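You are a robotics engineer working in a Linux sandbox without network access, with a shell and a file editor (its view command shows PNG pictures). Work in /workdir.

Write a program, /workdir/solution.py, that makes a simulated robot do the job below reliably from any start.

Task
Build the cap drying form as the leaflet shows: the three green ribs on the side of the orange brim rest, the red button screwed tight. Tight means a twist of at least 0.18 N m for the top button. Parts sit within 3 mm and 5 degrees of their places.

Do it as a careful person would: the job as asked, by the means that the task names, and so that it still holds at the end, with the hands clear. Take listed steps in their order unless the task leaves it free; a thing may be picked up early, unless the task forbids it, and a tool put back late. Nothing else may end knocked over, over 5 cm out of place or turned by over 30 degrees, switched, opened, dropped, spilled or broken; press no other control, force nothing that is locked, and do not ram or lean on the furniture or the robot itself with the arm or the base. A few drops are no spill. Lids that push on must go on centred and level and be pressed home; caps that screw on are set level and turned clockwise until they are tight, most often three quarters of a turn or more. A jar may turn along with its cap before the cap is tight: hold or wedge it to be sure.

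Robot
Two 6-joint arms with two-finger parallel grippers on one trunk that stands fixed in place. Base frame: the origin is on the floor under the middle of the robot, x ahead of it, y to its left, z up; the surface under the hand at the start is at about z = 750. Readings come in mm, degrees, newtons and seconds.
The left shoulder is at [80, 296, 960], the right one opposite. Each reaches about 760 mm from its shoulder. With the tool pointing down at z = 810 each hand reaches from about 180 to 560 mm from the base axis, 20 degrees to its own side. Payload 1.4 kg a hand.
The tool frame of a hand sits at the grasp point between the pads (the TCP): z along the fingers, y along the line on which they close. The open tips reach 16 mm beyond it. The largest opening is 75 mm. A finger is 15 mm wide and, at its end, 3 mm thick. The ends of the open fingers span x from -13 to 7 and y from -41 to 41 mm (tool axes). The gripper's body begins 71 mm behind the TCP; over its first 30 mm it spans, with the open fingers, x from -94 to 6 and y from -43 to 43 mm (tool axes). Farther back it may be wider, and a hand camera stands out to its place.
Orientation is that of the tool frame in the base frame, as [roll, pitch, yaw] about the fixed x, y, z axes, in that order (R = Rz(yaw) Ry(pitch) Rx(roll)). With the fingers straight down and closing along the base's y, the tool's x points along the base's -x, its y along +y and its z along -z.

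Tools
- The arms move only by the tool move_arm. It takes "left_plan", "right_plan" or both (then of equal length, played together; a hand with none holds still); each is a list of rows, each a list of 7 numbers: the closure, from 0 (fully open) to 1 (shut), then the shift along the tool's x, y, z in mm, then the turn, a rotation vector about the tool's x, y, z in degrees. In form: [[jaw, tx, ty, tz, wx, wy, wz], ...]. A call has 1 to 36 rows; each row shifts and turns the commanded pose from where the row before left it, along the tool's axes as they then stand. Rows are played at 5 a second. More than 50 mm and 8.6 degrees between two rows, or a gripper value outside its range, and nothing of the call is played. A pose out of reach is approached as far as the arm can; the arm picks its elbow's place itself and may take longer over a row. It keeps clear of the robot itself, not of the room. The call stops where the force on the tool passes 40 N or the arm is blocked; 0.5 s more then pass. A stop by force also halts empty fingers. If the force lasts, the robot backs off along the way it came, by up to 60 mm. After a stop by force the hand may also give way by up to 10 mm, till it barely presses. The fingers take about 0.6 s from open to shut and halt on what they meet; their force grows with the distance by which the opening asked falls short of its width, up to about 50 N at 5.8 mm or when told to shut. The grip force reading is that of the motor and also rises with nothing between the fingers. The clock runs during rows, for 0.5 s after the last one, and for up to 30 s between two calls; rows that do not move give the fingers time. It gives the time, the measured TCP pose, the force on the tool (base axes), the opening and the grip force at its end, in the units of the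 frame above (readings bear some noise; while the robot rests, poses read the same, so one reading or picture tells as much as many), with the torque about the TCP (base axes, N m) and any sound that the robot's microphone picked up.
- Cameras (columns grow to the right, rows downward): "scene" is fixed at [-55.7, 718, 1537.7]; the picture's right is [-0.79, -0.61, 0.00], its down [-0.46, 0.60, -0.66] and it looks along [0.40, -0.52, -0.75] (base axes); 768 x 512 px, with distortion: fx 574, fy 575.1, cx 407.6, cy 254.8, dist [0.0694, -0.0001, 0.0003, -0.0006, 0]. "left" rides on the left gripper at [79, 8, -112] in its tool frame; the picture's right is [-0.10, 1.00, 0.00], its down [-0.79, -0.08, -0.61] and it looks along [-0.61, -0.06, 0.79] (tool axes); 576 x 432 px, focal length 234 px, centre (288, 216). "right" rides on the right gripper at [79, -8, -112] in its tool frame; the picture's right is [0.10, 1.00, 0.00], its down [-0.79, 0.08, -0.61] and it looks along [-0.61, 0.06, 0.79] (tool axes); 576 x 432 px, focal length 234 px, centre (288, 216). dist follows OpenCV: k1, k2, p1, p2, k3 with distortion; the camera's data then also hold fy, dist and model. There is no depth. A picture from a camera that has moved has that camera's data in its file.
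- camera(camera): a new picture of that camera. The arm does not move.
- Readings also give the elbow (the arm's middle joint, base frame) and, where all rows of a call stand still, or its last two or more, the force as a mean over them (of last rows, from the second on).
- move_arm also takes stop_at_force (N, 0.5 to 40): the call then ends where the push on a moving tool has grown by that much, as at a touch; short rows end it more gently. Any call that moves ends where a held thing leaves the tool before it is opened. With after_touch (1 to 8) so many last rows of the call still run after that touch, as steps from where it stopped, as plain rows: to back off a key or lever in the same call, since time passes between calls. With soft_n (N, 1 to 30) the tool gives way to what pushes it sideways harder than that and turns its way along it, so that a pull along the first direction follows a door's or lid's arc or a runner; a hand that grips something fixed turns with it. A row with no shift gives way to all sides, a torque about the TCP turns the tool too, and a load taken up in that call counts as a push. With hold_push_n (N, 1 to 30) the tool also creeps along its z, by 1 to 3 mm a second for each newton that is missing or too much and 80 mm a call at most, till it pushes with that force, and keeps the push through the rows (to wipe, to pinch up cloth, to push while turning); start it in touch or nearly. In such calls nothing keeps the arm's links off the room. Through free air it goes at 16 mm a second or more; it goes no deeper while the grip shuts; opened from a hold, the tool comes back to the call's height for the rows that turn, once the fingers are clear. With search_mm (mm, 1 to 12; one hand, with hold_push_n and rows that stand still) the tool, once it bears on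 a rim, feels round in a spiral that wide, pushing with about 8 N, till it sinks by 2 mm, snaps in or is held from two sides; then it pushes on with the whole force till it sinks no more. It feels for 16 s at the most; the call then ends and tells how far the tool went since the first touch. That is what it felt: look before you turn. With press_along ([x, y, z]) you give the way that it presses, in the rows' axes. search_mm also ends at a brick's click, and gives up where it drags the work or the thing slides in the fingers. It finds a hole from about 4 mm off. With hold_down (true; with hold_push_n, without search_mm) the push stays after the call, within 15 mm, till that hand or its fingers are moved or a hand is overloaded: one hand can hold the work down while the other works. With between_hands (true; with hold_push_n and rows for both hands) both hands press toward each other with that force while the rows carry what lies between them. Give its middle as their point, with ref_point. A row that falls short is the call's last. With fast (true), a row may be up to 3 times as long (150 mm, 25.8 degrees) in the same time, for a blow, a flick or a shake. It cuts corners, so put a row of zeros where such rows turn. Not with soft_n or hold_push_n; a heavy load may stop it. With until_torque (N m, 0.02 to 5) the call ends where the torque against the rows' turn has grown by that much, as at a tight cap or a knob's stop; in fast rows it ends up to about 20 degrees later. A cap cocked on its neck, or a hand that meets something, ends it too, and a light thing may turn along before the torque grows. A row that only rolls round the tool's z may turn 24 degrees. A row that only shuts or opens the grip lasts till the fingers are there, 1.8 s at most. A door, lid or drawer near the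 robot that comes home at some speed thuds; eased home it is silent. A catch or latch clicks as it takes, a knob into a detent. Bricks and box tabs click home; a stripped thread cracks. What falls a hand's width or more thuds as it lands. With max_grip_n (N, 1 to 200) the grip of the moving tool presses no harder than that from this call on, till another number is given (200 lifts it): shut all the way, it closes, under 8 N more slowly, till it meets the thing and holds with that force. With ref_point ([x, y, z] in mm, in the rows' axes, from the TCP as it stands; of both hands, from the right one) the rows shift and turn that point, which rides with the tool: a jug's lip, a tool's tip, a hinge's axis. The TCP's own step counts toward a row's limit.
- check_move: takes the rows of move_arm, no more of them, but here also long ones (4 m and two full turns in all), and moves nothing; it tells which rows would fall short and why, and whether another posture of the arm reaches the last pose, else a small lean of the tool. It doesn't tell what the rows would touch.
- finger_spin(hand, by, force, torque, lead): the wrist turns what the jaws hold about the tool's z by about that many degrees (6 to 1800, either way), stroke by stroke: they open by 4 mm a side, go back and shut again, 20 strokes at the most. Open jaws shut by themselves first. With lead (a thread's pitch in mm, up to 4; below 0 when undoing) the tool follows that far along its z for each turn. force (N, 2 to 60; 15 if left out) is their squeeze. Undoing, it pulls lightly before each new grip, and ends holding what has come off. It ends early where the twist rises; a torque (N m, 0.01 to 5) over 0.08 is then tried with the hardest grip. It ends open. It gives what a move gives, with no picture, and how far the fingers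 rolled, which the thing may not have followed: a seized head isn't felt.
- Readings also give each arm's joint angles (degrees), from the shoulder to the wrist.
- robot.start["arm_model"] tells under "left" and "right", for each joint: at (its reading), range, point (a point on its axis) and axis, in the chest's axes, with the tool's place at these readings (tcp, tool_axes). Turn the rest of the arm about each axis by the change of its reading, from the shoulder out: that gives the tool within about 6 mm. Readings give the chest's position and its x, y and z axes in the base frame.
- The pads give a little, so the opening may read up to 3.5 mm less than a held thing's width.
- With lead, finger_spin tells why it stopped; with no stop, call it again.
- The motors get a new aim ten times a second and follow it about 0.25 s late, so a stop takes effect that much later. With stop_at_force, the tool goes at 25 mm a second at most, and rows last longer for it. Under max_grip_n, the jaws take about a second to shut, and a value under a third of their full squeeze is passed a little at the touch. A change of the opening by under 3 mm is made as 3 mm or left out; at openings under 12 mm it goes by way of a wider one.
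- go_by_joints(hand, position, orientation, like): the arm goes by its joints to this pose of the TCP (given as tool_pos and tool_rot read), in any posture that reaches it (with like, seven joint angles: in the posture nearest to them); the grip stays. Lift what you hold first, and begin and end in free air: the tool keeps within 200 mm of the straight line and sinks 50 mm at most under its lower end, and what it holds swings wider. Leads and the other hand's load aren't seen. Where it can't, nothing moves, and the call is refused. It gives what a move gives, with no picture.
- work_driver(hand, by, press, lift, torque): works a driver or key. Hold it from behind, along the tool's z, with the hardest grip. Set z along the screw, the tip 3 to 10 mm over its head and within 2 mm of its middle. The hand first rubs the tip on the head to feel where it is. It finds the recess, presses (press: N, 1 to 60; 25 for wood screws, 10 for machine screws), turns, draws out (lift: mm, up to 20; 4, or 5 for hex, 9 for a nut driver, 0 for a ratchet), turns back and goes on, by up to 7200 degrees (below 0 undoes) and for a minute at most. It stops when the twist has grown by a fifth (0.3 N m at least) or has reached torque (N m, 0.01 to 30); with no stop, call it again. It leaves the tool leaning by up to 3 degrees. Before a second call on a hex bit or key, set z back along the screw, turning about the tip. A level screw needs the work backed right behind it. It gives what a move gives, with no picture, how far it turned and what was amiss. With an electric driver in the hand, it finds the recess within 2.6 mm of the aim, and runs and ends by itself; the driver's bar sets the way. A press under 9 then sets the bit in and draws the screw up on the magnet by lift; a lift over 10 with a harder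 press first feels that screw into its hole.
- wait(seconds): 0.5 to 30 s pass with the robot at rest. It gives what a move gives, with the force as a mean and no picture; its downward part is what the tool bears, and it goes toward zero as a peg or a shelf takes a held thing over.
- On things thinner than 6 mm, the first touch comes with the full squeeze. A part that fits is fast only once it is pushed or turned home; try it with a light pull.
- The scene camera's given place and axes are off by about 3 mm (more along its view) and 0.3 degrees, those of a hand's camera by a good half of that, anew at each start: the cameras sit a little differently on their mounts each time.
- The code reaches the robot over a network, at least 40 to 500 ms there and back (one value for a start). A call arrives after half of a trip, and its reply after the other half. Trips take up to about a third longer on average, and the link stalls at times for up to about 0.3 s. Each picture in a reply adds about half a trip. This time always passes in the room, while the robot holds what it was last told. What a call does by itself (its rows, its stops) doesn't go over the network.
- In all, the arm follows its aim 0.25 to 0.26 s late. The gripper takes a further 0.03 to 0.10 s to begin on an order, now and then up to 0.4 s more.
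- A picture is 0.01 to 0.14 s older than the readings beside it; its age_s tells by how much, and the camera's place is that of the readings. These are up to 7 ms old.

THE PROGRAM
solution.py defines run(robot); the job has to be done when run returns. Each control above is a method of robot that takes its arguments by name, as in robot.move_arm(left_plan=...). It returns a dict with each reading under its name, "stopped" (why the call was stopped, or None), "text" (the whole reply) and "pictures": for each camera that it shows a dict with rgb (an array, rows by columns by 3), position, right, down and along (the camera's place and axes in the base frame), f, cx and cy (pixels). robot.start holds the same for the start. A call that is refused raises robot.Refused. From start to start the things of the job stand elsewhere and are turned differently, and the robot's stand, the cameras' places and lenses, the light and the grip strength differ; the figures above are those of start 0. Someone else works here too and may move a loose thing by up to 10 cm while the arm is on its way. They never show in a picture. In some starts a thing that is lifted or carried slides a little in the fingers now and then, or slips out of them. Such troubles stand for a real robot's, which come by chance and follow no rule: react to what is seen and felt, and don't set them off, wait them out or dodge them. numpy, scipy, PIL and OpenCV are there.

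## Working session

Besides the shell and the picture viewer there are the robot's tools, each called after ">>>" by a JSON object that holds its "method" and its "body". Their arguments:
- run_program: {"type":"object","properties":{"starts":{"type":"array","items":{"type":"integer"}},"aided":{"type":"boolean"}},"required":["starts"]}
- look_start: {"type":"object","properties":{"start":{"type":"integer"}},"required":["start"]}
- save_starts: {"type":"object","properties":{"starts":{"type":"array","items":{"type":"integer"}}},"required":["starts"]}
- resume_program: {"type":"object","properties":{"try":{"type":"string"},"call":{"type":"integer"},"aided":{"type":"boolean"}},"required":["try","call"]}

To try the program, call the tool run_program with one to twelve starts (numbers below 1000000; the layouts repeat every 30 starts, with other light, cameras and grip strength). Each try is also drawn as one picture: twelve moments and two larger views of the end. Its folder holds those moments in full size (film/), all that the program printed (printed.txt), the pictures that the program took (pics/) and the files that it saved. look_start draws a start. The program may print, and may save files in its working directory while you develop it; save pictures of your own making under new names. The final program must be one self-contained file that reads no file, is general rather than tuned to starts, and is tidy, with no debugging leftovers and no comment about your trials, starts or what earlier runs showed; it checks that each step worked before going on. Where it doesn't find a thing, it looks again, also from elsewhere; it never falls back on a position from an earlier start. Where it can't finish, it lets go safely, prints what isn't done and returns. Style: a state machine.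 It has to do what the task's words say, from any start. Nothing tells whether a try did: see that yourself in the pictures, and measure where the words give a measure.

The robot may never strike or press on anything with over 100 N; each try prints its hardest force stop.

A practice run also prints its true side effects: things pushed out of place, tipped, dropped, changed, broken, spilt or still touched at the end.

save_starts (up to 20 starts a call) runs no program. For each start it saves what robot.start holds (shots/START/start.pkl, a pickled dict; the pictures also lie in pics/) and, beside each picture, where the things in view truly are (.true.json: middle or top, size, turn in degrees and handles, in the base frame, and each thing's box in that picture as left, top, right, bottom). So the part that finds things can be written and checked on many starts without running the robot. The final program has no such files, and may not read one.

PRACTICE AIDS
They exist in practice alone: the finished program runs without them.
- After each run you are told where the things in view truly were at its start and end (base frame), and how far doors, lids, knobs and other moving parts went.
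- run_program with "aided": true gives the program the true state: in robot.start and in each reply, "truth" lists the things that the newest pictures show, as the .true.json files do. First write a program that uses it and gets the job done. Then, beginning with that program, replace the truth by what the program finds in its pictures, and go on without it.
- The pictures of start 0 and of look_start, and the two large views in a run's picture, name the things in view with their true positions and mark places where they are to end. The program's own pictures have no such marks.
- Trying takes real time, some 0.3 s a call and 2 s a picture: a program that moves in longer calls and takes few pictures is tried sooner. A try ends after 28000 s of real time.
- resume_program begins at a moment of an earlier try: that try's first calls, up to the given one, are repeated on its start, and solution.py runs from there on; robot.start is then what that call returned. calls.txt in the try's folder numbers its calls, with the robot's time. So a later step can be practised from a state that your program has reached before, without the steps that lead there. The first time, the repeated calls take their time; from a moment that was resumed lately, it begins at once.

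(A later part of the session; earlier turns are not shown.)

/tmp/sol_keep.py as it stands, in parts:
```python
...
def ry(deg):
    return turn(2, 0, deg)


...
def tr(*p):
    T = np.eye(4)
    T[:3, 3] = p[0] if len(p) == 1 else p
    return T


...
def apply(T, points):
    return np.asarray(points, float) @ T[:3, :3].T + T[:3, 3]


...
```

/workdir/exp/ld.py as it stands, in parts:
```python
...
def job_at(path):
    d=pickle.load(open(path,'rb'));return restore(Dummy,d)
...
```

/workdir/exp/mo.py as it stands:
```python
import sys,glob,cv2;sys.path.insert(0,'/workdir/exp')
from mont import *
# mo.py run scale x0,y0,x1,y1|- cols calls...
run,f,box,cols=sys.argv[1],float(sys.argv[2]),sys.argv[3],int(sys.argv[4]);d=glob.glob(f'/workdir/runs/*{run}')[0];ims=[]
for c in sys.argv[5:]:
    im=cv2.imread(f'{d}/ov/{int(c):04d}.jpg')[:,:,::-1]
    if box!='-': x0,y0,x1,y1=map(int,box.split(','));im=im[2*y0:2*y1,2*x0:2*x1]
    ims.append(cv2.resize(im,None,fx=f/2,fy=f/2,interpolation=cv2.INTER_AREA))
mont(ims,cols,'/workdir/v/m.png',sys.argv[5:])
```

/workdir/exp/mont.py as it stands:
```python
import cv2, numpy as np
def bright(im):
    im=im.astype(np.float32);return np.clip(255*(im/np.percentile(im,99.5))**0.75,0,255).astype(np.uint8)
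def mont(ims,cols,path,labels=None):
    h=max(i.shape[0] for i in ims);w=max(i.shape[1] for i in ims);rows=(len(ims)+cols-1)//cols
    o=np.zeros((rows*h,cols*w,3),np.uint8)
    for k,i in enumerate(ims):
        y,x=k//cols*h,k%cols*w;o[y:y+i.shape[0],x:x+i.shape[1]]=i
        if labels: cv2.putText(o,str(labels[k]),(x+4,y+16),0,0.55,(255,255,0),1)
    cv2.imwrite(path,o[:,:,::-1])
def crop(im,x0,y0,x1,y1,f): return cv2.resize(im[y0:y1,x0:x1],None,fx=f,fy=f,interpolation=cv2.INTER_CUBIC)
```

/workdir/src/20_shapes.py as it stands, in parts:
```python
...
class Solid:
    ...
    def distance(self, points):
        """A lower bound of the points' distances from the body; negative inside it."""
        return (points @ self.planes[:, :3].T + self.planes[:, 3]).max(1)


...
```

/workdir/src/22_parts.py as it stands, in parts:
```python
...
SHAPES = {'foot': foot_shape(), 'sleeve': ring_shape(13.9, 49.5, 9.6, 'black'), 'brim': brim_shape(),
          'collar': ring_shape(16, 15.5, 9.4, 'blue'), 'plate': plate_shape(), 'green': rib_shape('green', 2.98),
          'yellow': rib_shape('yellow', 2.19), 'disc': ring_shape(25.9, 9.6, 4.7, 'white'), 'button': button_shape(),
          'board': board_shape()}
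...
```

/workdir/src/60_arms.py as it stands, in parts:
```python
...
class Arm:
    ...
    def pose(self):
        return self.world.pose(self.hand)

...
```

View /workdir/runs/023_start42/film.png

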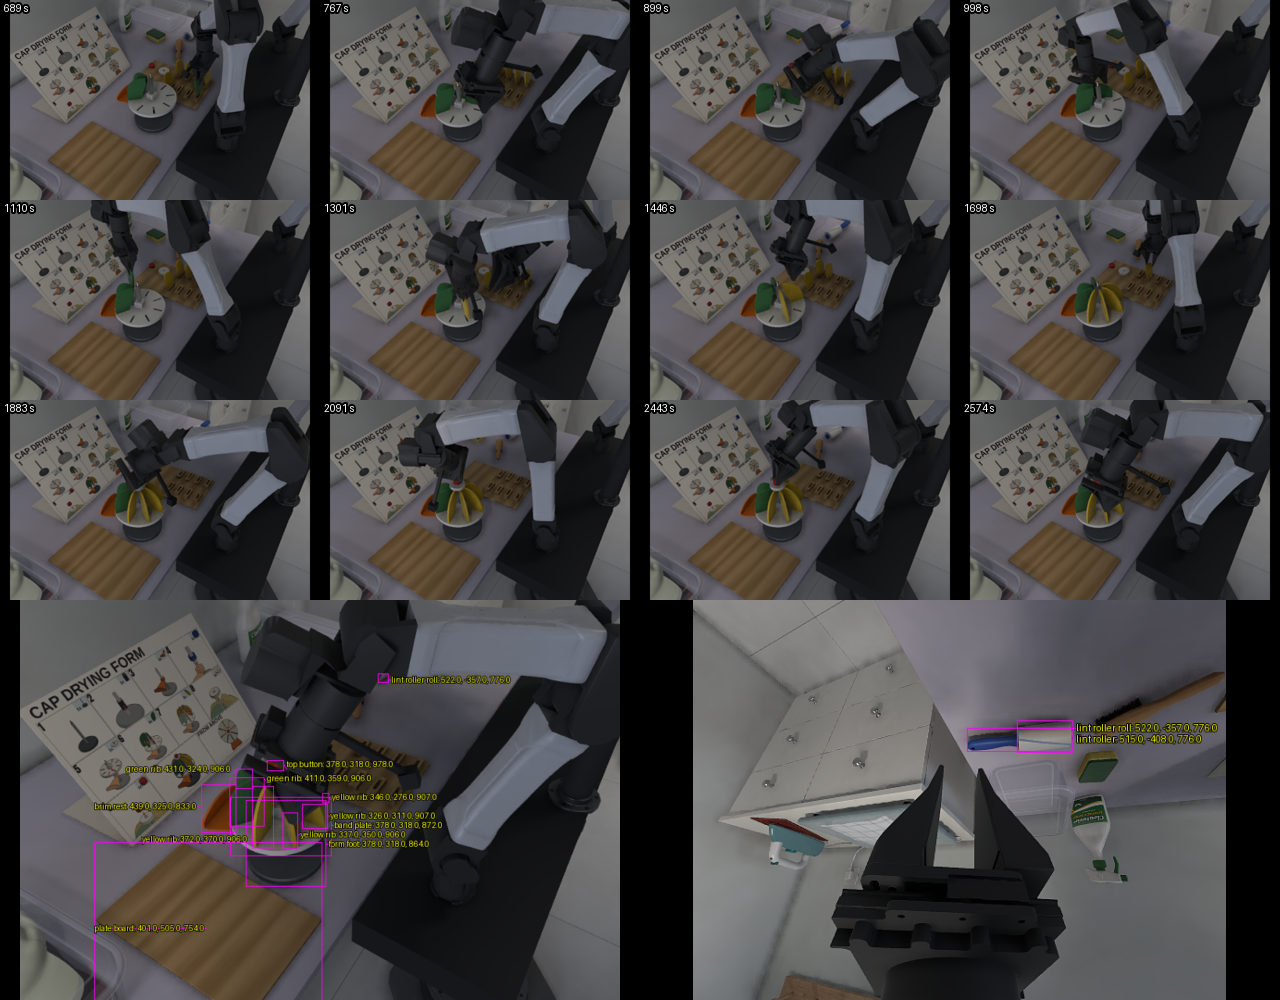

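```bash
cd /workdir && sed -n 1,185p runs/023_start42/log.txt | cut -c1-210 | grep -v "check_things.*\(disc\|button\)"
```

```text
 242     0 === STATE recover green 1 left tilt10 lift0 slot7 cost7.2 cpu0
 243   697 l jaws<clear n2 tcp[415. 207. 963.] lag[ 32.35 -14.2   25.43 -10.25  -1.23  -4.64] F[-0.8 -0.5  0.3] w19.8 
 243   697 === STATE survey green 1 left tilt10 lift0 slot7 cost7.2 cpu0
 244   705 l travel<park n32 tcp[ 193.  473. 1083.] lag[ 13.26  -0.47   8.68  -8.12 -11.92 -20.51] F[ 0.7 -0.9  0.6] w19.8 
 245   712 r travel<overlook n28 tcp[231.  39. 984.] lag[-0.01  0.01 -0.11  0.2  -0.24 -0.26] F[ 0.2  0.2 -0.1] w74.9 
 246   712 see r check_things<survey board:0.87/1.6/112 
 246   712 see r check_things<survey foot:0.93/0.5/56 
 246   712 === STATE seek_rib green 1 left tilt10 lift0 slot7 cost7.2 cpu1
 247   719 r travel<park n29 tcp[ 251. -421. 1040.] lag[-0.25 -0.02 -0.11 -0.14 -0.14 -0.08] F[ 0.3  0.5 -0.7] w74.9 
 249   730 l travel<fresh_look n43 tcp[393. 244. 938.] lag[24.66 -8.66 13.49  9.44 -9.99 -5.22] F[-3.3  9.  11.2] w21.1 
 250   730 see l check_things<seek_rib board:0.63/0.7/28 
 250   730 see l check_things<seek_rib foot:0.73/3.1/79 
 250   730   views 1 0.70 [349. 165. 824.] nz 0.57 [0.96 7.   1.76 4.88 0.75 4.99]
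 252   745 l travel<park n48 tcp[ 202.  434. 1066.] lag[  6.43   2.3    4.22 -10.02  -8.03 -19.93] F[-0.8  0.2  0.1] w19.8 
 254   755 r travel<fresh_look n40 tcp[257.  80. 903.] lag[ 0.32  0.1  -0.01 -0.06  0.25 -0.01] F[-0.2 -0.6  0. ] w74.9 
 255   755 see r check_things<seek_rib board:0.95/2.6/38 
 255   755 see r check_things<seek_rib foot:- 
 257   769 r travel<park n40 tcp[ 252. -423. 1042.] lag[ 0.14 -0.07  0.12 -0.02  0.19  0.28] F[ 0.8 -0.7  0.9] w74.9 
 258   775 l travel<fresh_look n27 tcp[ 346.  331. 1041.] lag[19.25 -9.33 11.98 -0.2  -1.66 -8.76] F[-0.7 -0.9  0.9] w19.8 
 259   775 see l check_things<seek_rib board:0.87/1.4/39 
 259   775 see l check_things<seek_rib foot:- 
 260   785 l travel<fresh_look n17 tcp[ 364.  329. 1059.] lag[20.97 -9.75 16.54 -5.79  1.49 -8.06] F[0.3 0.4 0.6] w19.8 
 261   785 see l check_things<seek_rib board:- 
 261   785 see l check_things<seek_rib foot:0.22/3.1/25 
 261   785 === STATE survey green 1 left tilt10 lift0 slot7 cost7.2 cpu12
 262   787   TEXT move_arm None left hand out of reach, approached as far as the arm can: row 2 (row 2: joint 4 at its end (1 is at the shoulder); short by 27.0 mm and 6.0 degrees) | left joints allow a turn ab
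 262   787 l travel<overlook n29 tcp[ 366.  355. 1067.] lag[-4.    4.   -4.    4.    2.65  4.  ] F[ 0.1  0.2 -0.6] w19.8 out of reach
 262   787 TROUBLE the left arm was stopped: out of reach
 262   787 === STATE recover green 1 left tilt10 lift0 slot7 cost7.2 cpu12
 262   787 === STATE survey green 1 left tilt10 lift0 slot7 cost7.2 cpu12
 263   793 l travel<park n24 tcp[ 261.  411. 1048.] lag[-4.8   4.05 -3.77  3.93  2.16  2.78] F[0.6 0.1 0.6] w19.8 
 264   799 r travel<overlook n25 tcp[ 314. -107. 1030.] lag[-0.07  0.22 -0.23  0.29 -0.23 -0.15] F[-1.1 -1.4 -0.4] w74.9 
 265   799 see r check_things<survey board:0.92/1.4/118 
 266   806 l travel<park n13 tcp[ 249.  428. 1045.] lag[-0.3   0.52 -1.06  0.59  0.35  0.6 ] F[-0.6 -1.1 -1.3] w19.8 
 267   809 r travel<overlook n12 tcp[ 387.  -90. 1052.] lag[-0.17 -0.11 -0.2   0.   -0.24  0.12] F[1.7 1.2 0.7] w74.9 
 268   809 see r check_things<survey board:0.88/1.3/104 
 268   809   found foot 0.75 [380. 316. 750.] 13
 269   817 r travel<park n23 tcp[ 252. -422. 1042.] lag[-0.05 -0.17  0.27 -0.31  0.19 -0.12] F[ 0.1 -0.6 -0.1] w74.9 
 270   822 l travel<overlook n21 tcp[304. 306. 974.] lag[ 0.37 -0.38  0.85 -0.2   0.6   0.15] F[-0.2 -0.1  0.6] w19.8 
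 271   822 see l check_things<survey board:0.84/0.9/77 
 271   822 see l check_things<survey foot:0.73/1.5/403 
 271   822 === STATE seek_rib green 1 left tilt10 lift0 slot7 cost7.2 cpu18
 272   830 l travel<fresh_look n32 tcp[245. 142. 886.] lag[ 0.26 -0.54  0.29  0.57 -0.27  0.21] F[-0.5  0.5  0.4] w19.8 
 273   830 see l check_things<seek_rib board:0.87/0.2/93 
 273   830 see l check_things<seek_rib foot:- 
 275   843 l travel<park n38 tcp[ 247.  426. 1047.] lag[-0.55  0.67 -0.62 -0.44 -0.02 -0.3 ] F[0.1 0.2 0.1] w19.8 
 277   852 r travel<fresh_look n39 tcp[256.  80. 904.] lag[ 0.04  0.58 -0.41  0.18 -0.    0.02] F[-0.2  0.  -0.3] w74.9 
 278   852 see r check_things<seek_rib board:0.91/1.6/37 
 278   852 see r check_things<seek_rib foot:0.82/1.8/82 
 280   865 r travel<park n39 tcp[ 253. -423. 1041.] lag[ 0.09 -0.48  0.35 -0.14  0.12  0.08] F[-0.3 -0.7 -0.4] w74.9 
 281   871 l travel<fresh_look n21 tcp[ 319.  193. 1008.] lag[ 0.37 -0.62  0.7  -0.02  0.01  0.36] F[ 0.1  0.9 -0.4] w19.8 
 282   871 see l check_things<seek_rib board:0.93/0.5/53 
 282   871 see l check_things<seek_rib foot:0.77/0.6/90 
 283   882 l travel<fresh_look n32 tcp[368. 256. 997.] lag[ 0.25  0.18 -0.15 -0.11  0.46  0.28] F[-1.  -0.2  0.1] w19.8 
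 284   882 see l check_things<seek_rib board:0.83/0.5/93 
 284   882 see l check_things<seek_rib foot:0.72/1.6/38 
 284   882   views 4 0.72 [385. 266. 869.] nz 1.00 [1.03 1.1  1.32 0.43 0.32 0.88]
 284   882 === STATE survey green 1 left tilt10 lift0 slot7 cost7.2 cpu33
 284   882 === STATE plan green 1 left tilt10 lift0 slot7 cost7.2 cpu33
 284   882 === STATE rescue green 1 left tilt48 lift0 slotNone cost22.7 cpu34
 285   890 l jaws<approach n2 tcp[369. 256. 997.] lag[-0.06 -0.    0.07  0.01  0.01  0.03] F[-1.6  0.1 -1.3] w74.9 
 287   902 l travel<approach n48 tcp[323. 259. 913.] lag[-0.38 -0.38 -0.21  0.31 -0.62 -0.41] F[ 0.2  0.5 -0.3] w74.9 
 288   902 see l sight<approach green 1:0.76/1.0/78 
 289   906 l slide<take n14 tcp[339. 261. 900.] lag[-0.09  0.06  0.07 -0.04 -0.02 -0.25] F[ 0.7 -0.2 -0.4] w74.9 
 290   906 see l sight<take green 1:0.76/1.0/70 
 291   910 l slide<take n14 tcp[354. 262. 884.] lag[-0.2   0.32  0.05 -0.4  -0.13  0.12] F[ 0.  -0.5  0.1] w74.6 
 292   910 see l take<seize green 1:0.76/0.9/63 
 293   914 l slide<take n10 tcp[354. 262. 883.] lag[-0.04  0.02  0.03 -0.24 -0.12  0.02] F[-0.6 -0.7  0.2] w74.6 
 294   914 see l take<seize green 1:0.74/1.3/63 
 295   916   TEXT move_arm stopped in row 1 (left hand): the force on the tool passed its limit at 40 N (the readings are from after the stop); the commanded pose is now the measured one left joints allow a tur
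 295   916 l jaws<close_on n2 tcp[356. 260. 885.] lag[ 0.43  0.71 -0.49  0.05  0.34  0.84] F[0.9 0.2 0.4] w19.8 stopped in row 1 (left hand): the force on the tool passed its limit at 40 N (the readings are fro
 295   916 TROUBLE the green 1 is not where it was
 295   916 === STATE recover green 1 left tilt48 lift0 slotNone cost22.7 cpu34
 296   917 l jaws<clear n2 tcp[355. 261. 885.] lag[ 0.47  0.71 -0.49 -0.01  0.3   0.85] F[-0.3  0.2  0.3] w40.0 
 297   921 l withdraw<clear n16 tcp[335. 263. 923.] lag[ 0.53  0.55 -0.82 -0.14  0.41  0.82] F[-1.  -0.1 -0.5] w40.0 
 297   921 === STATE survey green 1 left tilt48 lift0 slotNone cost22.7 cpu34
 298   928 l travel<overlook n26 tcp[337. 261. 983.] lag[ 0.03 -0.21 -0.03  0.19  0.01  0.1 ] F[-1.3 -0.2 -1.1] w40.0 
 299   928 see l check_things<survey board:0.83/0.8/87 
 299   928 see l check_things<survey foot:0.70/1.3/85 
 299   928 see l check_things<survey green 1:0.15/2.5/65 
 300   933 l travel<overlook n17 tcp[341. 239. 984.] lag[ 0.1   0.29 -0.33  0.   -0.05  0.24] F[-0.7  0.6 -0.7] w40.0 
 301   933 see l check_things<survey board:0.85/0.5/74 
 301   933 see l check_things<survey foot:0.85/0.6/59 
 301   933 === STATE seek_rib green 1 left tilt48 lift0 slotNone cost22.7 cpu35
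 302   939 l travel<park n23 tcp[ 249.  430. 1050.] lag[-0.23  0.03  0.3  -0.09 -0.32 -0.21] F[-0.5 -0.6 -0.3] w40.0 
 303   947 r travel<fresh_look n35 tcp[323. 170. 934.] lag[-0.17  0.47 -0.17  0.19  0.05 -0.3 ] F[-1.3 -1.4  0. ] w74.9 
 304   947 see r check_things<seek_rib board:0.87/1.1/22 
 304   947 see r check_things<seek_rib foot:0.76/1.5/136 
 305   955 r travel<fresh_look n19 tcp[382. 148. 933.] lag[-0.03  0.2  -0.01  0.07 -0.26  0.12] F[-2.4 -2.3 -0.9] w74.9 
 306   955 see r check_things<seek_rib board:- 
 306   955 see r check_things<seek_rib foot:0.87/1.2/133 
 306   955   views 2 0.59 [431. 280. 854.] nz -0.51 [3.46 2.66 2.7  1.7  2.71 0.89]
 307   967 r travel<park n35 tcp[ 254. -424. 1041.] lag[ 0.18 -0.63  0.24 -0.05  0.26  0.18] F[ 0.1 -0.5  0.2] w74.9 
 309   976 l travel<fresh_look n38 tcp[424. 274. 982.] lag[ 0.14  0.38 -0.32  0.12  0.31  0.14] F[-1.8  0.6 -0.9] w40.0 
 310   976 see l check_things<seek_rib board:0.88/0.6/87 
 310   976 see l check_things<seek_rib foot:0.62/0.9/42 
 310   976   views 3 0.78 [430. 256. 868.] nz 1.00 [0.97 0.65 1.08 0.25 0.38 0.37]
 310   976 === STATE survey green 1 left tilt48 lift0 slotNone cost22.7 cpu46
 310   976 === STATE plan green 1 left tilt48 lift0 slotNone cost22.7 cpu46
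 310   976 === STATE rescue green 1 left tilt90 lift0 slotNone cost19.8 cpu47
 311   983 l jaws<approach n2 tcp[425. 274. 982.] lag[0.03 0.03 0.04 0.02 0.04 0.02] F[-0.4 -0.6  0.6] w74.9 
 312   990 l travel<approach n27 tcp[428. 251. 926.] lag[ 0.07 -0.26  0.26  0.09  0.16  0.12] F[ 0.6 -1.2 -0.1] w74.9 
 313   990 see l sight<approach green 1:0.81/0.4/135 
 314   994 l slide<take n14 tcp[427. 251. 905.] lag[-0.01  0.07 -0.02  0.02 -0.11 -0.1 ] F[ 0.9  0.  -0.1] w74.9 
 315   994 see l sight<take green 1:0.85/0.6/136 
 316   998 l slide<take n14 tcp[426. 251. 882.] lag[-0.01  0.01 -0.05  0.01 -0.04  0.06] F[ 1.6  0.1 -0.3] w74.9 
 317   998 see l take<seize green 1:0.82/0.4/136 
 318  1001 l jaws<close_on n2 tcp[425. 251. 882.] lag[-0.02 -0.01 -0.23 -0.01 -0.02  0.04] F[-0.2 -0.6 -0.5] w56.6 
 319  1005 l withdraw<rescue n16 tcp[426. 252. 923.] lag[ 0.01 -0.46 -0.16  0.01 -0.05  0.03] F[ 0.2 -0.3  0.2] w56.6 
 319  1005 === STATE check_hold green 1 left tilt90 lift0 slotNone cost19.8 cpu48
 320  1005 see l check_hold green 1:0.77/0.4/112 
 320  1005 === STATE plan green 1 left tilt90 lift0 slotNone cost19.8 cpu48
 320  1005 === STATE offer green 1 right tilt120 lift0 slotNone cost114.2 cpu48
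 322  1016 l travel<offer n41 tcp[ 389.   20. 1089.] lag[-0.1   0.05  0.11 -0.6  -0.14 -0.34] F[ 1.2 -0.7  0.5] w56.6 
 323  1016 see l offer green 1:0.83/0.9/111 
 323  1016 === STATE take_over green 1 right tilt120 lift0 slotNone cost114.2 cpu48
 324  1018 r jaws<approach n2 tcp[ 254. -424. 1041.] lag[ 0.1  -0.02 -0.02 -0.    0.05  0.11] F[ 0.4 -0.3 -0.6] w24.3 
 325  1025 r travel<approach n31 tcp[ 338.  -39. 1133.] lag[ 0.15  0.18 -0.12 -0.17  0.26 -0.11] F[-0.1 -0.2 -0.1] w24.3 
 326  1025 see r sight<approach green 1:0.85/2.5/78 
 327  1030 r slide<take n14 tcp[ 357.  -26. 1124.] lag[-0.17 -0.1  -0.05 -0.09 -0.04 -0.15] F[ 0.5  0.3 -1. ] w24.3 
 328  1030 see r sight<take green 1:0.80/3.0/84 
 329  1034 r slide<take n14 tcp[ 375.  -14. 1117.] lag[-0.06 -0.16  0.15 -0.16 -0.14 -0.14] F[0.2 1.1 0.8] w24.3 
 330  1034 see r take<seize green 1:0.74/2.2/89 
 331  1036 r jaws<close_on n2 tcp[ 376.  -16. 1117.] lag[-0.02 -0.08  0.1  -0.33 -0.71 -0.24] F[ 0.8 -0.2  0.3] w5.1 
 332  1037 l jaws<take_over n2 tcp[ 390.   20. 1089.] lag[ 0.    0.03  0.04 -0.05  0.06 -0.03] F[ 1.4  0.4 -0.1] w74.6 
 333  1041 l withdraw<take_over n16 tcp[ 369.   58. 1105.] lag[0.19 0.04 0.34 0.34 0.31 0.26] F[ 0.1 -0.5  0.3] w74.6 
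 333  1041 === STATE check_hold green 1 right tilt120 lift0 slotNone cost114.2 cpu49
 334  1041 see r check_hold green 1:0.92/2.8/65 
 334  1041 === STATE plan green 1 right tilt120 lift0 slotNone cost114.2 cpu49
 334  1041 === STATE offer green 1 left tilt0 lift0 slotNone cost14.5 cpu51
 335  1052 l travel<park n36 tcp[ 249.  429. 1047.] lag[-0.42 -0.05 -0.14  0.05 -0.52 -0.15] F[ 0.4  0.3 -0.1] w74.6 
 336  1058 r travel<offer n26 tcp[ 391.   21. 1089.] lag[-0.14 -0.11  0.19 -0.24 -0.59  0.04] F[-0.9  0.3 -0.4] w5.1 
 337  1058 see r offer green 1:0.92/0.3/65 
 337  1058 === STATE take_over green 1 left tilt0 lift0 slotNone cost14.5 cpu51
 338  1060 l jaws<approach n2 tcp[ 249.  429. 1048.] lag[-0.06  0.03 -0.    0.02 -0.04 -0.03] F[ 0.1  0.  -0.2] w24.3 
 340  1073 l travel<approach n52 tcp[ 364.  131. 1071.] lag[ 0.43 -0.14  0.3   0.12  0.56  0.33] F[ 1.   0.9 -0.5] w24.3 
 341  1073 see l sight<approach green 1:0.83/2.4/54 
 342  1077 l slide<take n14 tcp[ 371.  110. 1067.] lag[-0.1   0.45 -0.49 -0.44  0.04 -0.07] F[ 0.3 -0.4  0.4] w24.3 
 343  1077 see l sight<take green 1:0.85/0.9/57 
 344  1081 l slide<take n14 tcp[ 382.   91. 1071.] lag[-0.03  0.27 -0.31 -0.29 -0.18 -0.1 ] F[-0.9  1.5  0. ] w24.3 
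 345  1081 see l take<seize green 1:0.82/0.8/67 
 346  1085 l slide<take n10 tcp[ 384.   92. 1073.] lag[ 0.09 -0.08  0.01  0.32 -0.22 -0.19] F[ 0.1 -0.7 -0.9] w24.3 
 347  1085 see l take<seize green 1:0.82/0.5/68 
 348  1087 l jaws<close_on n2 tcp[ 383.   92. 1073.] lag[ 0.03 -0.08  0.06  0.01 -0.06  0.07] F[ 0.6 -0.1 -0.3] w5.1 
 349  1088 r jaws<take_over n2 tcp[ 390.   21. 1088.] lag[-0.08  0.08 -0.19  0.1  -0.06 -0.  ] F[0.4 1.  0.6] w23.0 
 350  1092 r withdraw<take_over n16 tcp[ 367.  -15. 1102.] lag[-0.17  0.    0.05  0.58  0.19 -0.1 ] F[-0.3 -1.2 -0.3] w23.0 
 350  1092 === STATE check_hold green 1 left tilt0 lift0 slotNone cost14.5 cpu52
 351  1092 see l check_hold green 1:0.85/1.0/54 
 351  1092 === STATE plan green 1 left tilt0 lift0 slotNone cost14.5 cpu52
 351  1092 === STATE carry green 1 left tilt2 lift0 slot7 cost4.7 cpu53
 352  1101 r travel<park n32 tcp[ 254. -424. 1040.] lag[ 0.34 -0.2  -0.3  -0.    0.5   0.49] F[-0.1 -0.3 -1. ] w23.0 
```

```bash
cd /workdir && export OMP_NUM_THREADS=1 OPENBLAS_NUM_THREADS=1; cat exp/tt.py; python3 exp/tt.py 023_start42 242 352 'green rib' | cut -c1-220 | head -50;  python3 exp/tt.py 023_start42 242 352 'form foot' | cut -c1-220 | head -40
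```

```text
import sys,pickle,glob,os
for f in sorted(glob.glob(glob.glob(f'/workdir/runs/*{sys.argv[1]}')[0]+'/w/*.pkl')):
    n=int(os.path.basename(f)[:4])
    if int(sys.argv[2])<=n<=int(sys.argv[3]):
        T=pickle.load(open(f,'rb'))['truth'] or []
        print(n,' '.join(f"{t['name'].split()[-1]}:{[round(c) for c in t['centre']]}y{t['yaw']:.0f}".replace(' ','') for t in T if t['name'] in sys.argv[4].split(',')))
246 rib:[401,220,912]y-50 rib:[410,293,905]y39 rib:[421,254,905]y-6
250 rib:[352,207,868]y-92 rib:[409,291,908]y36 rib:[420,245,906]y-9
255 rib:[385,265,869]y-70 rib:[409,362,906]y58 rib:[432,328,906]y13
259 rib:[385,265,869]y-70 rib:[409,362,906]y58 rib:[432,328,906]y13
261 rib:[385,265,869]y-70 rib:[409,362,906]y58 rib:[432,328,906]y13
265 rib:[385,265,869]y-70 rib:[409,362,906]y58 rib:[432,328,906]y13
268 rib:[385,265,869]y-70 rib:[409,362,906]y58 rib:[432,328,906]y13
271 rib:[385,265,869]y-70 rib:[409,362,906]y58 rib:[432,328,906]y13
273 rib:[385,265,869]y-70 rib:[409,362,906]y58 rib:[432,328,906]y13
278 rib:[385,265,869]y-70 rib:[409,362,906]y58 rib:[432,328,906]y13
282 rib:[385,265,869]y-70 rib:[409,362,906]y58 rib:[432,328,906]y13
284 rib:[385,265,869]y-70 rib:[409,362,906]y58 rib:[432,328,906]y13
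288 rib:[385,265,869]y-70 rib:[409,362,906]y58 rib:[432,328,906]y13
290 rib:[385,265,869]y-70 rib:[409,362,906]y58 rib:[432,328,906]y13
292 rib:[385,265,869]y-70 rib:[409,362,906]y58 rib:[432,328,906]y13
294 rib:[384,265,869]y-70 rib:[409,362,906]y58 rib:[432,328,906]y12
299 rib:[430,255,869]y-60 rib:[408,362,906]y59 rib:[432,329,906]y14
301 rib:[430,255,869]y-60 rib:[408,362,906]y59 rib:[432,329,906]y14
304 rib:[430,255,869]y-60 rib:[408,362,906]y59 rib:[432,329,906]y14
306 rib:[430,255,869]y-60 rib:[408,362,906]y59 rib:[432,329,906]y14
310 rib:[430,255,869]y-60 rib:[408,362,906]y59 rib:[432,329,906]y14
313 rib:[430,255,869]y-60 rib:[408,362,906]y59 rib:[432,329,906]y14
315 rib:[430,255,869]y-60 rib:[408,362,906]y59 rib:[432,329,906]y14
317 rib:[430,255,869]y-60 rib:[408,362,906]y59 rib:[432,329,906]y14
320 rib:[430,256,910]y-61 rib:[409,362,906]y58 rib:[432,329,906]y13
323 rib:[394,6,1091]y-153 rib:[409,362,906]y58 rib:[432,329,906]y13
326 rib:[394,6,1091]y-153 rib:[409,362,906]y58 rib:[432,329,906]y13
328 rib:[394,6,1092]y-153 rib:[409,362,906]y58 rib:[432,329,906]y13
330 rib:[393,6,1092]y-153 rib:[409,362,906]y58 rib:[432,329,906]y13
334 rib:[393,6,1092]y-153 rib:[409,362,906]y58 rib:[432,329,906]y13
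337 rib:[393,58,1078]y-151 rib:[409,362,906]y58 rib:[432,329,906]y13
341 rib:[393,58,1078]y-151 rib:[409,362,906]y58 rib:[432,329,906]y13
343 rib:[393,58,1078]y-151 rib:[409,362,906]y58 rib:[432,329,906]y13
345 rib:[393,58,1078]y-151 rib:[409,362,906]y58 rib:[432,329,906]y13
347 rib:[393,58,1077]y-151 rib:[409,362,906]y58 rib:[432,329,906]y13
351 rib:[393,58,1078]y-151 rib:[409,362,906]y58 rib:[432,329,906]y13
246 foot:[368,260,864]y84
250 foot:[368,258,864]y84
255 foot:[380,317,864]y100
259 foot:[380,317,864]y100
261 foot:[380,317,864]y100
265 foot:[380,317,864]y100
268 foot:[380,317,864]y100
271 foot:[380,317,864]y100
273 foot:[380,317,864]y100
278 foot:[380,317,864]y100
282 foot:[380,317,864]y100
284 foot:[380,317,864]y100
288 foot:[380,317,864]y100
290 foot:[380,317,864]y100
292 foot:[380,317,864]y100
294 foot:[380,317,864]y100
299 foot:[380,317,864]y100
301 foot:[380,317,864]y100
304 foot:[380,317,864]y100
306 foot:[380,317,864]y100
310 foot:[380,317,864]y100
313 foot:[380,317,864]y100
315 foot:[380,317,864]y100
317 foot:[380,317,864]y100
320 foot:[380,317,864]y100
323 foot:[380,317,864]y100
326 foot:[380,317,864]y100
328 foot:[380,317,864]y100
330 foot:[380,317,864]y100
334 foot:[380,317,864]y100
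337 foot:[380,317,864]y100
341 foot:[380,317,864]y100
343 foot:[380,317,864]y100
345 foot:[380,317,864]y100
347 foot:[380,317,864]y100
351 foot:[380,317,864]y100
```

```bash
cd /workdir && head -5 runs/020_start42/calls.txt | cut -c1-200; sed -n 232,250p runs/020_start42/calls.txt | cut -c1-160; echo; head -8 runs/022_start42/calls.txt | cut -c1-200; echo; head -8 runs/023_start42/calls.txt | cut -c1-200; grep -n "^ 23[5-9]\|^ 24[0-3]" runs/020_start42/log.txt | cut -c1-170; ls runs/023_start42/pics | head -4; ls -la --time-style=full-iso runs/023_start42 | head -20
```

```text
1 1.1 s move_arm
2 2.1 s go_by_joints
3 3.4 s move_arm
4 4.6 s go_by_joints
5 9.1 s move_arm
232 671.0 s move_arm
233 673.8 s move_arm
234 674.2 s camera
235 678.2 s move_arm
236 678.5 s camera
237 682.3 s move_arm
238 682.6 s camera
239 684.4 s move_arm
240 688.4 s move_arm
241 688.7 s camera
242 690.9 s move_arm
243 692.4 s move_arm
244 700.6 s move_arm
245 704.2 s move_arm
246 710.7 s move_arm
247 711.1 s camera
248 715.4 s move_arm
249 715.7 s camera
250 719.7 s move_arm

1 1.1 s move_arm
2 2.1 s go_by_joints
3 3.4 s move_arm
4 4.6 s go_by_joints
5 9.1 s move_arm
6 15.2 s move_arm
7 21.2 s move_arm
8 21.5 s camera

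1 1.1 s move_arm
2 2.1 s go_by_joints
3 3.4 s move_arm
4 4.6 s go_by_joints
5 9.1 s move_arm
6 15.2 s move_arm
7 21.2 s move_arm
8 21.5 s camera
314: 235   678 l slide<pick n14 tcp[266.  81. 851.] lag[ 0.1  -0.13 -0.06 -0.    0.17 -0.06] F[0.  0.1 0.5] w28.2 
315: 236   678 see l sight<pick green 1:0.61/0.7/77 
316: 237   682 l slide<pick n14 tcp[268.  80. 831.] lag[0.05 0.07 0.13 0.06 0.04 0.06] F[ 0.7 -0.5  0.2] w28.2 
317: 238   682 see l pick green 1:0.55/0.7/85 
318: 239   684 l jaws<close_on n2 tcp[267.  80. 831.] lag[0.04 0.06 0.05 0.08 0.03 0.05] F[-0.1  0.2  1. ] w5.1 
319: 240   688 l slide<pick n16 tcp[265.  82. 860.] lag[-0.1  -0.33 -0.29 -0.07  0.06 -0.01] F[-1.7  0.6 -1.3] w5.1 
320: 240   688 === STATE carry green 1 left tilt10 lift0 slot7 cost7.2 cpu38
321: 241   688 see l carry green 1:0.82/1.5/66 
322: 242   691   TEXT move_arm stopped in row 5 (left hand): the held thing left the tool; the commanded pose is now the measured one left joints allow a turn about the t
323: 242   691 l travel<carry n26 tcp[265.  83. 932.] lag[ 0.01  0.26  0.12  0.13 -0.06  0.08] F[ 0.   0.5 -1.9] w0.0 stopped in row 5 (left hand): the held thing left th
324: 242   691 TROUBLE the left arm was stopped: stopped in row 5 (left hand): the held thing left the tool; the commanded pose is now the measured one
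325: 242   691 === STATE recover green 1 left tilt10 lift0 slot7 cost7.2 cpu38
326: 243   692 l jaws<clear n2 tcp[265.  83. 932.] lag[ 0.    0.21  0.1   0.14 -0.09  0.08] F[ 0.3 -0.2  0.6] w19.8 
327: 243   692 === STATE survey green 1 left tilt10 lift0 slot7 cost7.2 cpu38
1025_left.json
1025_left.png
1026_left.json
1026_left.png
total 2304
drwxr-xr-x  7 agent agent    4096 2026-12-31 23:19:12.527511863 +0000 .
drwxr-xr-x 62 agent agent    4096 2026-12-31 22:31:06.211373879 +0000 ..
-rw-r--r--  1 agent agent   20800 1970-01-01 00:00:00.000000000 +0000 calls.txt
drwxr-xr-x  2 agent agent    4096 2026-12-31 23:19:12.243511849 +0000 film
-rw-r--r--  1 agent agent 1275188 1970-01-01 00:00:00.000000000 +0000 film.png
-rw-r--r--  1 agent agent  109729 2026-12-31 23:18:19.295509318 +0000 log.txt
-rw-r--r--  1 agent agent  564344 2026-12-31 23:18:19.291509318 +0000 moves.pkl
drwxr-xr-x  2 agent agent    4096 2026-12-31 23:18:13.507509041 +0000 ov
drwxr-xr-x  2 agent agent   16384 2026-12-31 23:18:12.794287206 +0000 pics
-rw-r--r--  1 agent agent     151 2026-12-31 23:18:19.295509318 +0000 printed.txt
-rw-r--r--  1 agent agent  324299 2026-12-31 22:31:06.213548089 +0000 solution.py
drwxr-xr-x  2 agent agent    4096 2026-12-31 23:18:13.515509041 +0000 st
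drwxr-xr-x  2 agent agent    4096 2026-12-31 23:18:12.843509009 +0000 w
```

```bash
cd /workdir && sed -n 238,248p runs/023_start42/calls.txt; echo; sed -n 238,248p runs/022_start42/calls.txt; echo;  sed -n 286,296p runs/022_start42/calls.txt; ls runs/023_start42/pics | sort -n | head -4; ls runs/020_start42/pics | sort -n | sed -n 1,8p; cat runs/023_start42/printed.txt
```

```text
238 682.6 s camera
239 684.4 s move_arm
240 688.4 s move_arm
241 688.7 s camera
242 695.2 s move_arm
243 696.7 s move_arm
244 704.9 s move_arm
245 711.5 s move_arm
246 711.8 s camera
247 719.1 s move_arm
248 727.4 s move_arm

238 682.6 s camera
239 684.4 s move_arm
240 688.4 s move_arm
241 688.7 s camera
242 690.9 s move_arm
243 692.4 s move_arm
244 700.6 s move_arm
245 704.0 s move_arm
246 710.6 s move_arm
247 711.0 s camera
248 718.4 s move_arm

293_right.json
293_right.png
298_left.json
298_left.png
000_left.json
000_left.png
000_right.json
000_right.png
000_scene.json
000_scene.png
011_right.json
011_right.png
262 survey: the left arm was stopped: out of reach
295 rescue: the green 1 is not where it was
The form is built.
end at call 990 clock 2573.4 cpu 102
```

```bash
cd /workdir && export OMP_NUM_THREADS=1 OPENBLAS_NUM_THREADS=1; python3 exp/mo.py 023_start42 0.55 - 3 288 294 299 317 330 347; cat > exp/t29.py <<'EOF'
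exec(open('/workdir/exp/ld.py').read())
for f in ('0284','0310'):
    import glob
    j=job_at(f'runs/023_start42/st/{f}.pkl');w=j.world;m=j.move
    print(m.grasp.round(2), (w.pose(m.name)@m.grasp).round(2), sep='\n')
EOF
python3 exp/t29.py
```

```text
[[-0.23 -0.95  0.23 46.14]
 [-0.71  0.   -0.71 13.76]
 [ 0.67 -0.32 -0.67 70.21]
 [ 0.    0.    0.    1.  ]]
[[ -0.71  -0.02   0.7  354.68]
 [  0.02   1.     0.04 261.34]
 [ -0.7    0.04  -0.71 882.68]
 [  0.     0.     0.     1.  ]]
[[-0.32 -0.95  0.   54.32]
 [-0.    0.   -1.   13.5 ]
 [ 0.95 -0.32 -0.   46.25]
 [ 0.    0.    0.    1.  ]]
[[ -0.98  -0.18  -0.01 426.45]
 [ -0.18   0.98   0.   251.3 ]
 [  0.01   0.    -1.   881.99]
 [  0.     0.     0.     1.  ]]
```

View /workdir/v/m.png

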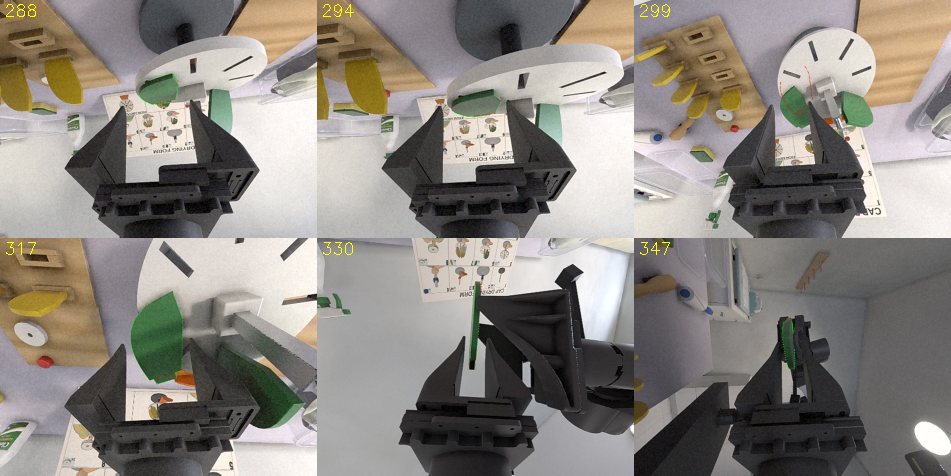

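```bash
cd /workdir && export OMP_NUM_THREADS=1 OPENBLAS_NUM_THREADS=1; cat src/22_parts.py | head -70; cat > exp/t29.py <<'EOF'
exec(open('/workdir/exp/ld.py').read())
for k in ('green','yellow'):
    x,z,sl,L=EDGE_LINES[k];sol=SHAPES[k].solids[0]
    for a in range(-28,29,4):
        F=tr(x,0,z)@ry(-sl)@tr(0,0,a);xs=np.arange(-50,50,.1)
        ins=xs[sol.distance(apply(F,np.c_[xs,0*xs,0*xs]))<0];print(k,a,ins.min().round(1),ins.max().round(1))
EOF
python3 exp/t29.py
```

```text
# ---------------------------------------------------------------- the kit

# Lowest tone, highest tone and softness of each paint, relative to the table's colour; and how far (pixels)
# its outline seems to lie outside the true one.
PAINT_TABLE = {
    'wood': ([-0.8, 0.07, -0.52], [0.25, 0.25, -0.22], [0.25, 0.05, 0.06], -0.18),
    'slate': ([-1.3, -0.17, -0.09], [-0.42, -0.04, 0.06], [0.1, 0.04, 0.05], -0.18),
    'metal': ([-9, -9, -9], [9, 9, 9], [1, 1, 1], -0.18),
    'black': ([-3, -0.12, -0.2], [-0.9, 0.1, 0.05], [0.15, 0.08, 0.1], -0.18),
    'orange': ([-1.3, 0.4, -1.5], [0.2, 0.85, -0.5], [0.3, 0.07, 0.1], -0.18),
    'blue': ([-1.5, -0.7, 0.2], [0.1, -0.15, 0.7], [0.3, 0.08, 0.06], -0.18),
    'white': ([0.18, -0.07, -0.17], [1.5, 0.04, -0.03], [0.07, 0.04, 0.04], 0.0),
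    'green': ([-1.7, -0.8, -0.8], [0.0, -0.22, -0.25], [0.3, 0.06, 0.08], -0.18),
    'yellow': ([-1.5, 0.0, -1.9], [0.2, 0.24, -0.72], [0.3, 0.06, 0.1], 0.0),
    'red': ([-1.5, 0.7, -0.35], [0.1, 1.5, 0.1], [0.3, 0.12, 0.08], -0.18)}
PAINTS = list(PAINT_TABLE)
PAINT_RANGE = np.array([entry[:3] for entry in PAINT_TABLE.values()])
PAINT_BIAS = np.array([entry[3] for entry in PAINT_TABLE.values()])

TABLE_Z, BOARD_Z = 750.0, 758.0
SHOULDER, STUD_TOP = 209.2, 227.2
PLATE_THICKNESS, TAB_LENGTH, TAB_MIDDLE = 12.0, 11.5, 66.0
UPRIGHT = rx(90)

# Height of each stacked part's underside over the table.
SEAT_HEIGHT = {'sleeve': 16.0, 'brim': 66.0, 'collar': 88.0, 'plate': 104.0, 'disc': SHOULDER,
               'button': SHOULDER + 10}
RIBS = ['green 1', 'green 2', 'green 3', 'yellow 1', 'yellow 2', 'yellow 3', 'yellow 4', 'yellow 5']
HOLDERS = [tr((-50 if k < 4 else 50) - 52.5, 45 * (k % 4) - 142.5, 21) for k in range(8)]


def eased(side, corner):
    a, b = side / 2, side / 2 - corner
    return np.array([[a, -b], [a, b], [b, a], [-b, a], [-a, b], [-a, -b], [-b, -a], [b, -a]])


def foot_shape():
    shape = Shape().lathe([(75, 1.8), (75, 12.7), (72, 16)], 'slate', n=96, creases=False, step=5)
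    shape.prism(eased(12, 0.2), 16, SHOULDER, 'metal', use=[1], creases=False)
    shape.lathe([(3.8, SHOULDER), (3.8, STUD_TOP - 2), (2.8, STUD_TOP)], 'metal', n=24, use=[2], creases=False)
    shape.solid(rod(73, 0, 15.5, 24)).solid(box(-5.7, 5.7, -5.7, 5.7, 16, SHOULDER))
    return shape.solid(rod(3.5, SHOULDER, STUD_TOP - 0.5, 8))


def ring_shape(radius, height, bore, paint):
    shape = Shape().lathe([(radius, 0), (radius, height)], paint, creases=False).solid(rod(radius, 0, height))
    return shape.lathe([(bore, 0), (bore, height)], paint, n=20, hole=True, sides=False, creases=False)


def button_shape():
    return Shape().lathe([(13.8, 0), (13.8, 14.3), (9.1, 17.5)], 'red', creases=False).solid(rod(13.3, 0, 15.5))


def hub_shape():
    shape = Shape().prism(square(12.3), 0, 36, 'white', hole=True, sides=False, use=[1])
    shape.prism(eased(29.2, 0.8), PLATE_THICKNESS, 36, 'white', use=[1], creases=False)
    return shape.solid(box(-14.3, 14.3, -14.3, 14.3, PLATE_THICKNESS, 36))


def post_shape():
    return Shape().prism(square(12), 16, SHOULDER, 'metal', use=[1]).solid(box(-5.7, 5.7, -5.7, 5.7, 16, SHOULDER))


def plate_shape():
    shape = Shape().lathe([(89, 0), (89, PLATE_THICKNESS)], 'white', n=120, step=5, creases=False)
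    for k in range(8):
        shape.prism(rectangle(50.2, 81.8, -3.12, 3.12), 0, PLATE_THICKNESS, 'white', place=rz(45 * k), hole=True,
                    sides=False, use=[1])
    return shape.solid(rod(89, 0, PLATE_THICKNESS, 32)).include(hub_shape(), np.eye(4))
green -28 -28.5 24.5
green -24 -28.5 25.4
green -20 -28.5 26.3
green -16 -28.5 27.1
green -12 -28.5 27.6
green -8 -28.5 28.2
green -4 -28.5 28.4
green 0 -28.5 28.5
green 4 -28.5 28.6
green 8 -28.5 28.0
green 12 -28.5 27.5
green 16 -28.5 26.6
green 20 -28.5 25.3
green 24 -28.5 23.7
green 28 -28.5 21.4
yellow -28 -26.0 23.3
yellow -24 -26.0 24.1
yellow -20 -26.0 24.8
yellow -16 -26.0 25.4
yellow -12 -26.0 25.8
yellow -8 -26.0 26.2
yellow -4 -26.0 26.3
yellow 0 -26.0 26.3
yellow 4 -26.0 26.2
yellow 8 -26.0 25.8
yellow 12 -26.0 25.4
yellow 16 -26.0 24.6
yellow 20 -26.0 23.8
yellow 24 -26.0 22.5
yellow 28 -26.0 21.2
```

```bash
cd /workdir && cat exp/x5.py; cat exp/sm.sh; sed -i 's/((kind(name), 0), (kind(name), 14), (kind(name), -14), (.tab., 0))/((kind(name), 0), (kind(name), 7), (kind(name), -12), ("tab", 0))/; s/("tab", 0))/('"'tab'"', 0))/' src/66_rescue.py; grep -n "for line, aside" src/66_rescue.py; ls exp
```

```text
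def STOP(job, name):
    if name != 'plan': return False
    w = job.world; rnd = np.random.default_rng(int(abs(w.pose('foot')[0, 3]) * 100))
    ribs = [['green 2', 'yellow 5', 'yellow 2'], ['green 1', 'yellow 1', 'yellow 3'], ['green 3', 'yellow 2', 'yellow 4']][rnd.integers(3)]
    for n in ['button', 'collar'] + ribs + ['sleeve', 'brim']:
        try:
            g = cheapest(g._replace(cost=g.cost + (0 if is_rib(n) else abs(lean(g.grasp @ FLIP) - 45) / 10)) for g in grips(w, n, job.failed))
            if not g: log('nogrip', n); continue
            job.move = Move(0, n, g.hand, g.grasp, 'foot', np.eye(4), np.eye(4))
            Job.pick(job); arm = job.arms[g.hand]; job.look(g.hand, n)
            arm.slide(tr(*rnd.normal(0, 6, 2), rnd.uniform(30, 70)) @ arm.pose @ ry(rnd.normal(0, 4)), step=12)
            log('DROP', n, w.pose(n)[:3, 3]); dump(job, 'drop')
            c = job.middle(n); arm.jaws(GRIP_WIDTH[kind(n)] + 14); job.lose(n); job.clues.clear()
            job.look(g.hand, 'board')
            for h in (g.hand, OTHER[g.hand]):
                p = job.overlook(c, [h], (280, 330, 380, 430))
                if p: job.eyes.update(p, ['board'])
            job.eyes.update(job.eyes.picture('scene'), ['board'])
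            log('TRUTH', n, [(t['name'], t['centre'], t.get('yaw'), t['size']) for t in R.truth if NAMES.get(t['name']) == kind(n)])
        except Trouble as e:
            log('TROUBLE', e)
            for a in job.arms.values(): job.clear(a)
    return True
NAMES={'form foot':'foot','long sleeve':'sleeve','short collar':'collar','crown disc':'disc','top button':'button','band plate':'plate','brim rest':'brim','green rib':'green','yellow rib':'yellow','rib board':'board'}
#!/bin/bash
# short dry-run report
cd /workdir; export OMP_NUM_THREADS=1 OPENBLAS_NUM_THREADS=1
python3 exp/smoke.py "$@" > /tmp/smoke.out 2>&1
for k in "$@"; do echo "$k: $(tail -n 1 /tmp/smoke/$k/log.txt) picks $(grep -c 'STATE pick' /tmp/smoke/$k/log.txt) fin $(grep -c 'STATE finish' /tmp/smoke/$k/log.txt) $(grep -h -E 'STATE pick (sleeve|brim|collar)' /tmp/smoke/$k/log.txt | awk '{sub("lift","",$9); if ($9>60) printf "%s:%s ", $6,$9}') $(grep -h -E 'TROUBLE|Error' /tmp/smoke/$k/log.txt | cut -c12-70 | sort | uniq -c | tr '\n' ' ')"; done
38:    for line, aside in ((kind(name), 0), (kind(name), 7), (kind(name), -12), ('tab', 0)):
G.json
arm.py
arm2.py
armdata.pkl
ba.py
base.py
bf.py
cal1.pkl
cal1.py
cv.py
dev.py
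dr.py
e1.py
e2.py
e3.py
e4.py
fake.py
geo.py
gr.py
ins.py
j1.py
j2.py
j3.py
j4.py
j5.py
j6.py
lay.py
ld.py
lg.py
mo.py
mont.py
ov.py
rect.py
sc.py
slip.py
sm.sh
smoke.py
t1.py
t10.py
t11.py
t12.py
t13.py
t14.py
t15.py
t16.py
t17.py
t18.py
t19.py
t2.py
t20.py
t21.py
t22.py
t23.py
t24.py
t25.py
t26.py
t27.py
t28.py
t29.py
t3.py
t4.py
t5.py
t6.py
t7.py
t8.py
t9.py
tail.py
tr.py
truth.py
tt.py
tw.py
v1.py
x1.py
x2.py
x3.py
x4.py
x5.py
```

```bash
cd /workdir && export OMP_NUM_THREADS=1 OPENBLAS_NUM_THREADS=1; (time exp/sm.sh 3 14 15 16 17 18) 2>&1 | tail -30
```

```text
3:  243     1 END picks 0 fin 0        1 ror: ('reach', array([39.1, 7.1, 87.4, 90.4, 89.0, 94.1])) 
14:  243     1 END picks 0 fin 0        1 ror: ('reach', array([40.8, 13.0, 83.2, 89.5, 89.5, 79.9])) 
15:  243     1 END picks 0 fin 0        1 ror: ('reach', array([ 21.25396438,  -6.11458376, 101.04204 
16:  243     1 END picks 0 fin 0        1 ror: ('reach', array([38.97810195,  6.28757821, 88.18357045 
17:  243     1 END picks 0 fin 0        1 ror: ('reach', array([24.75861628,  5.78193116, 85.97708657 
18:  243     1 END picks 0 fin 0        1 ror: ('reach', array([-21.61919584,  -7.35688282, 100.14907 

real	0m1.067s
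user	0m1.405s
sys	0m0.143s
```

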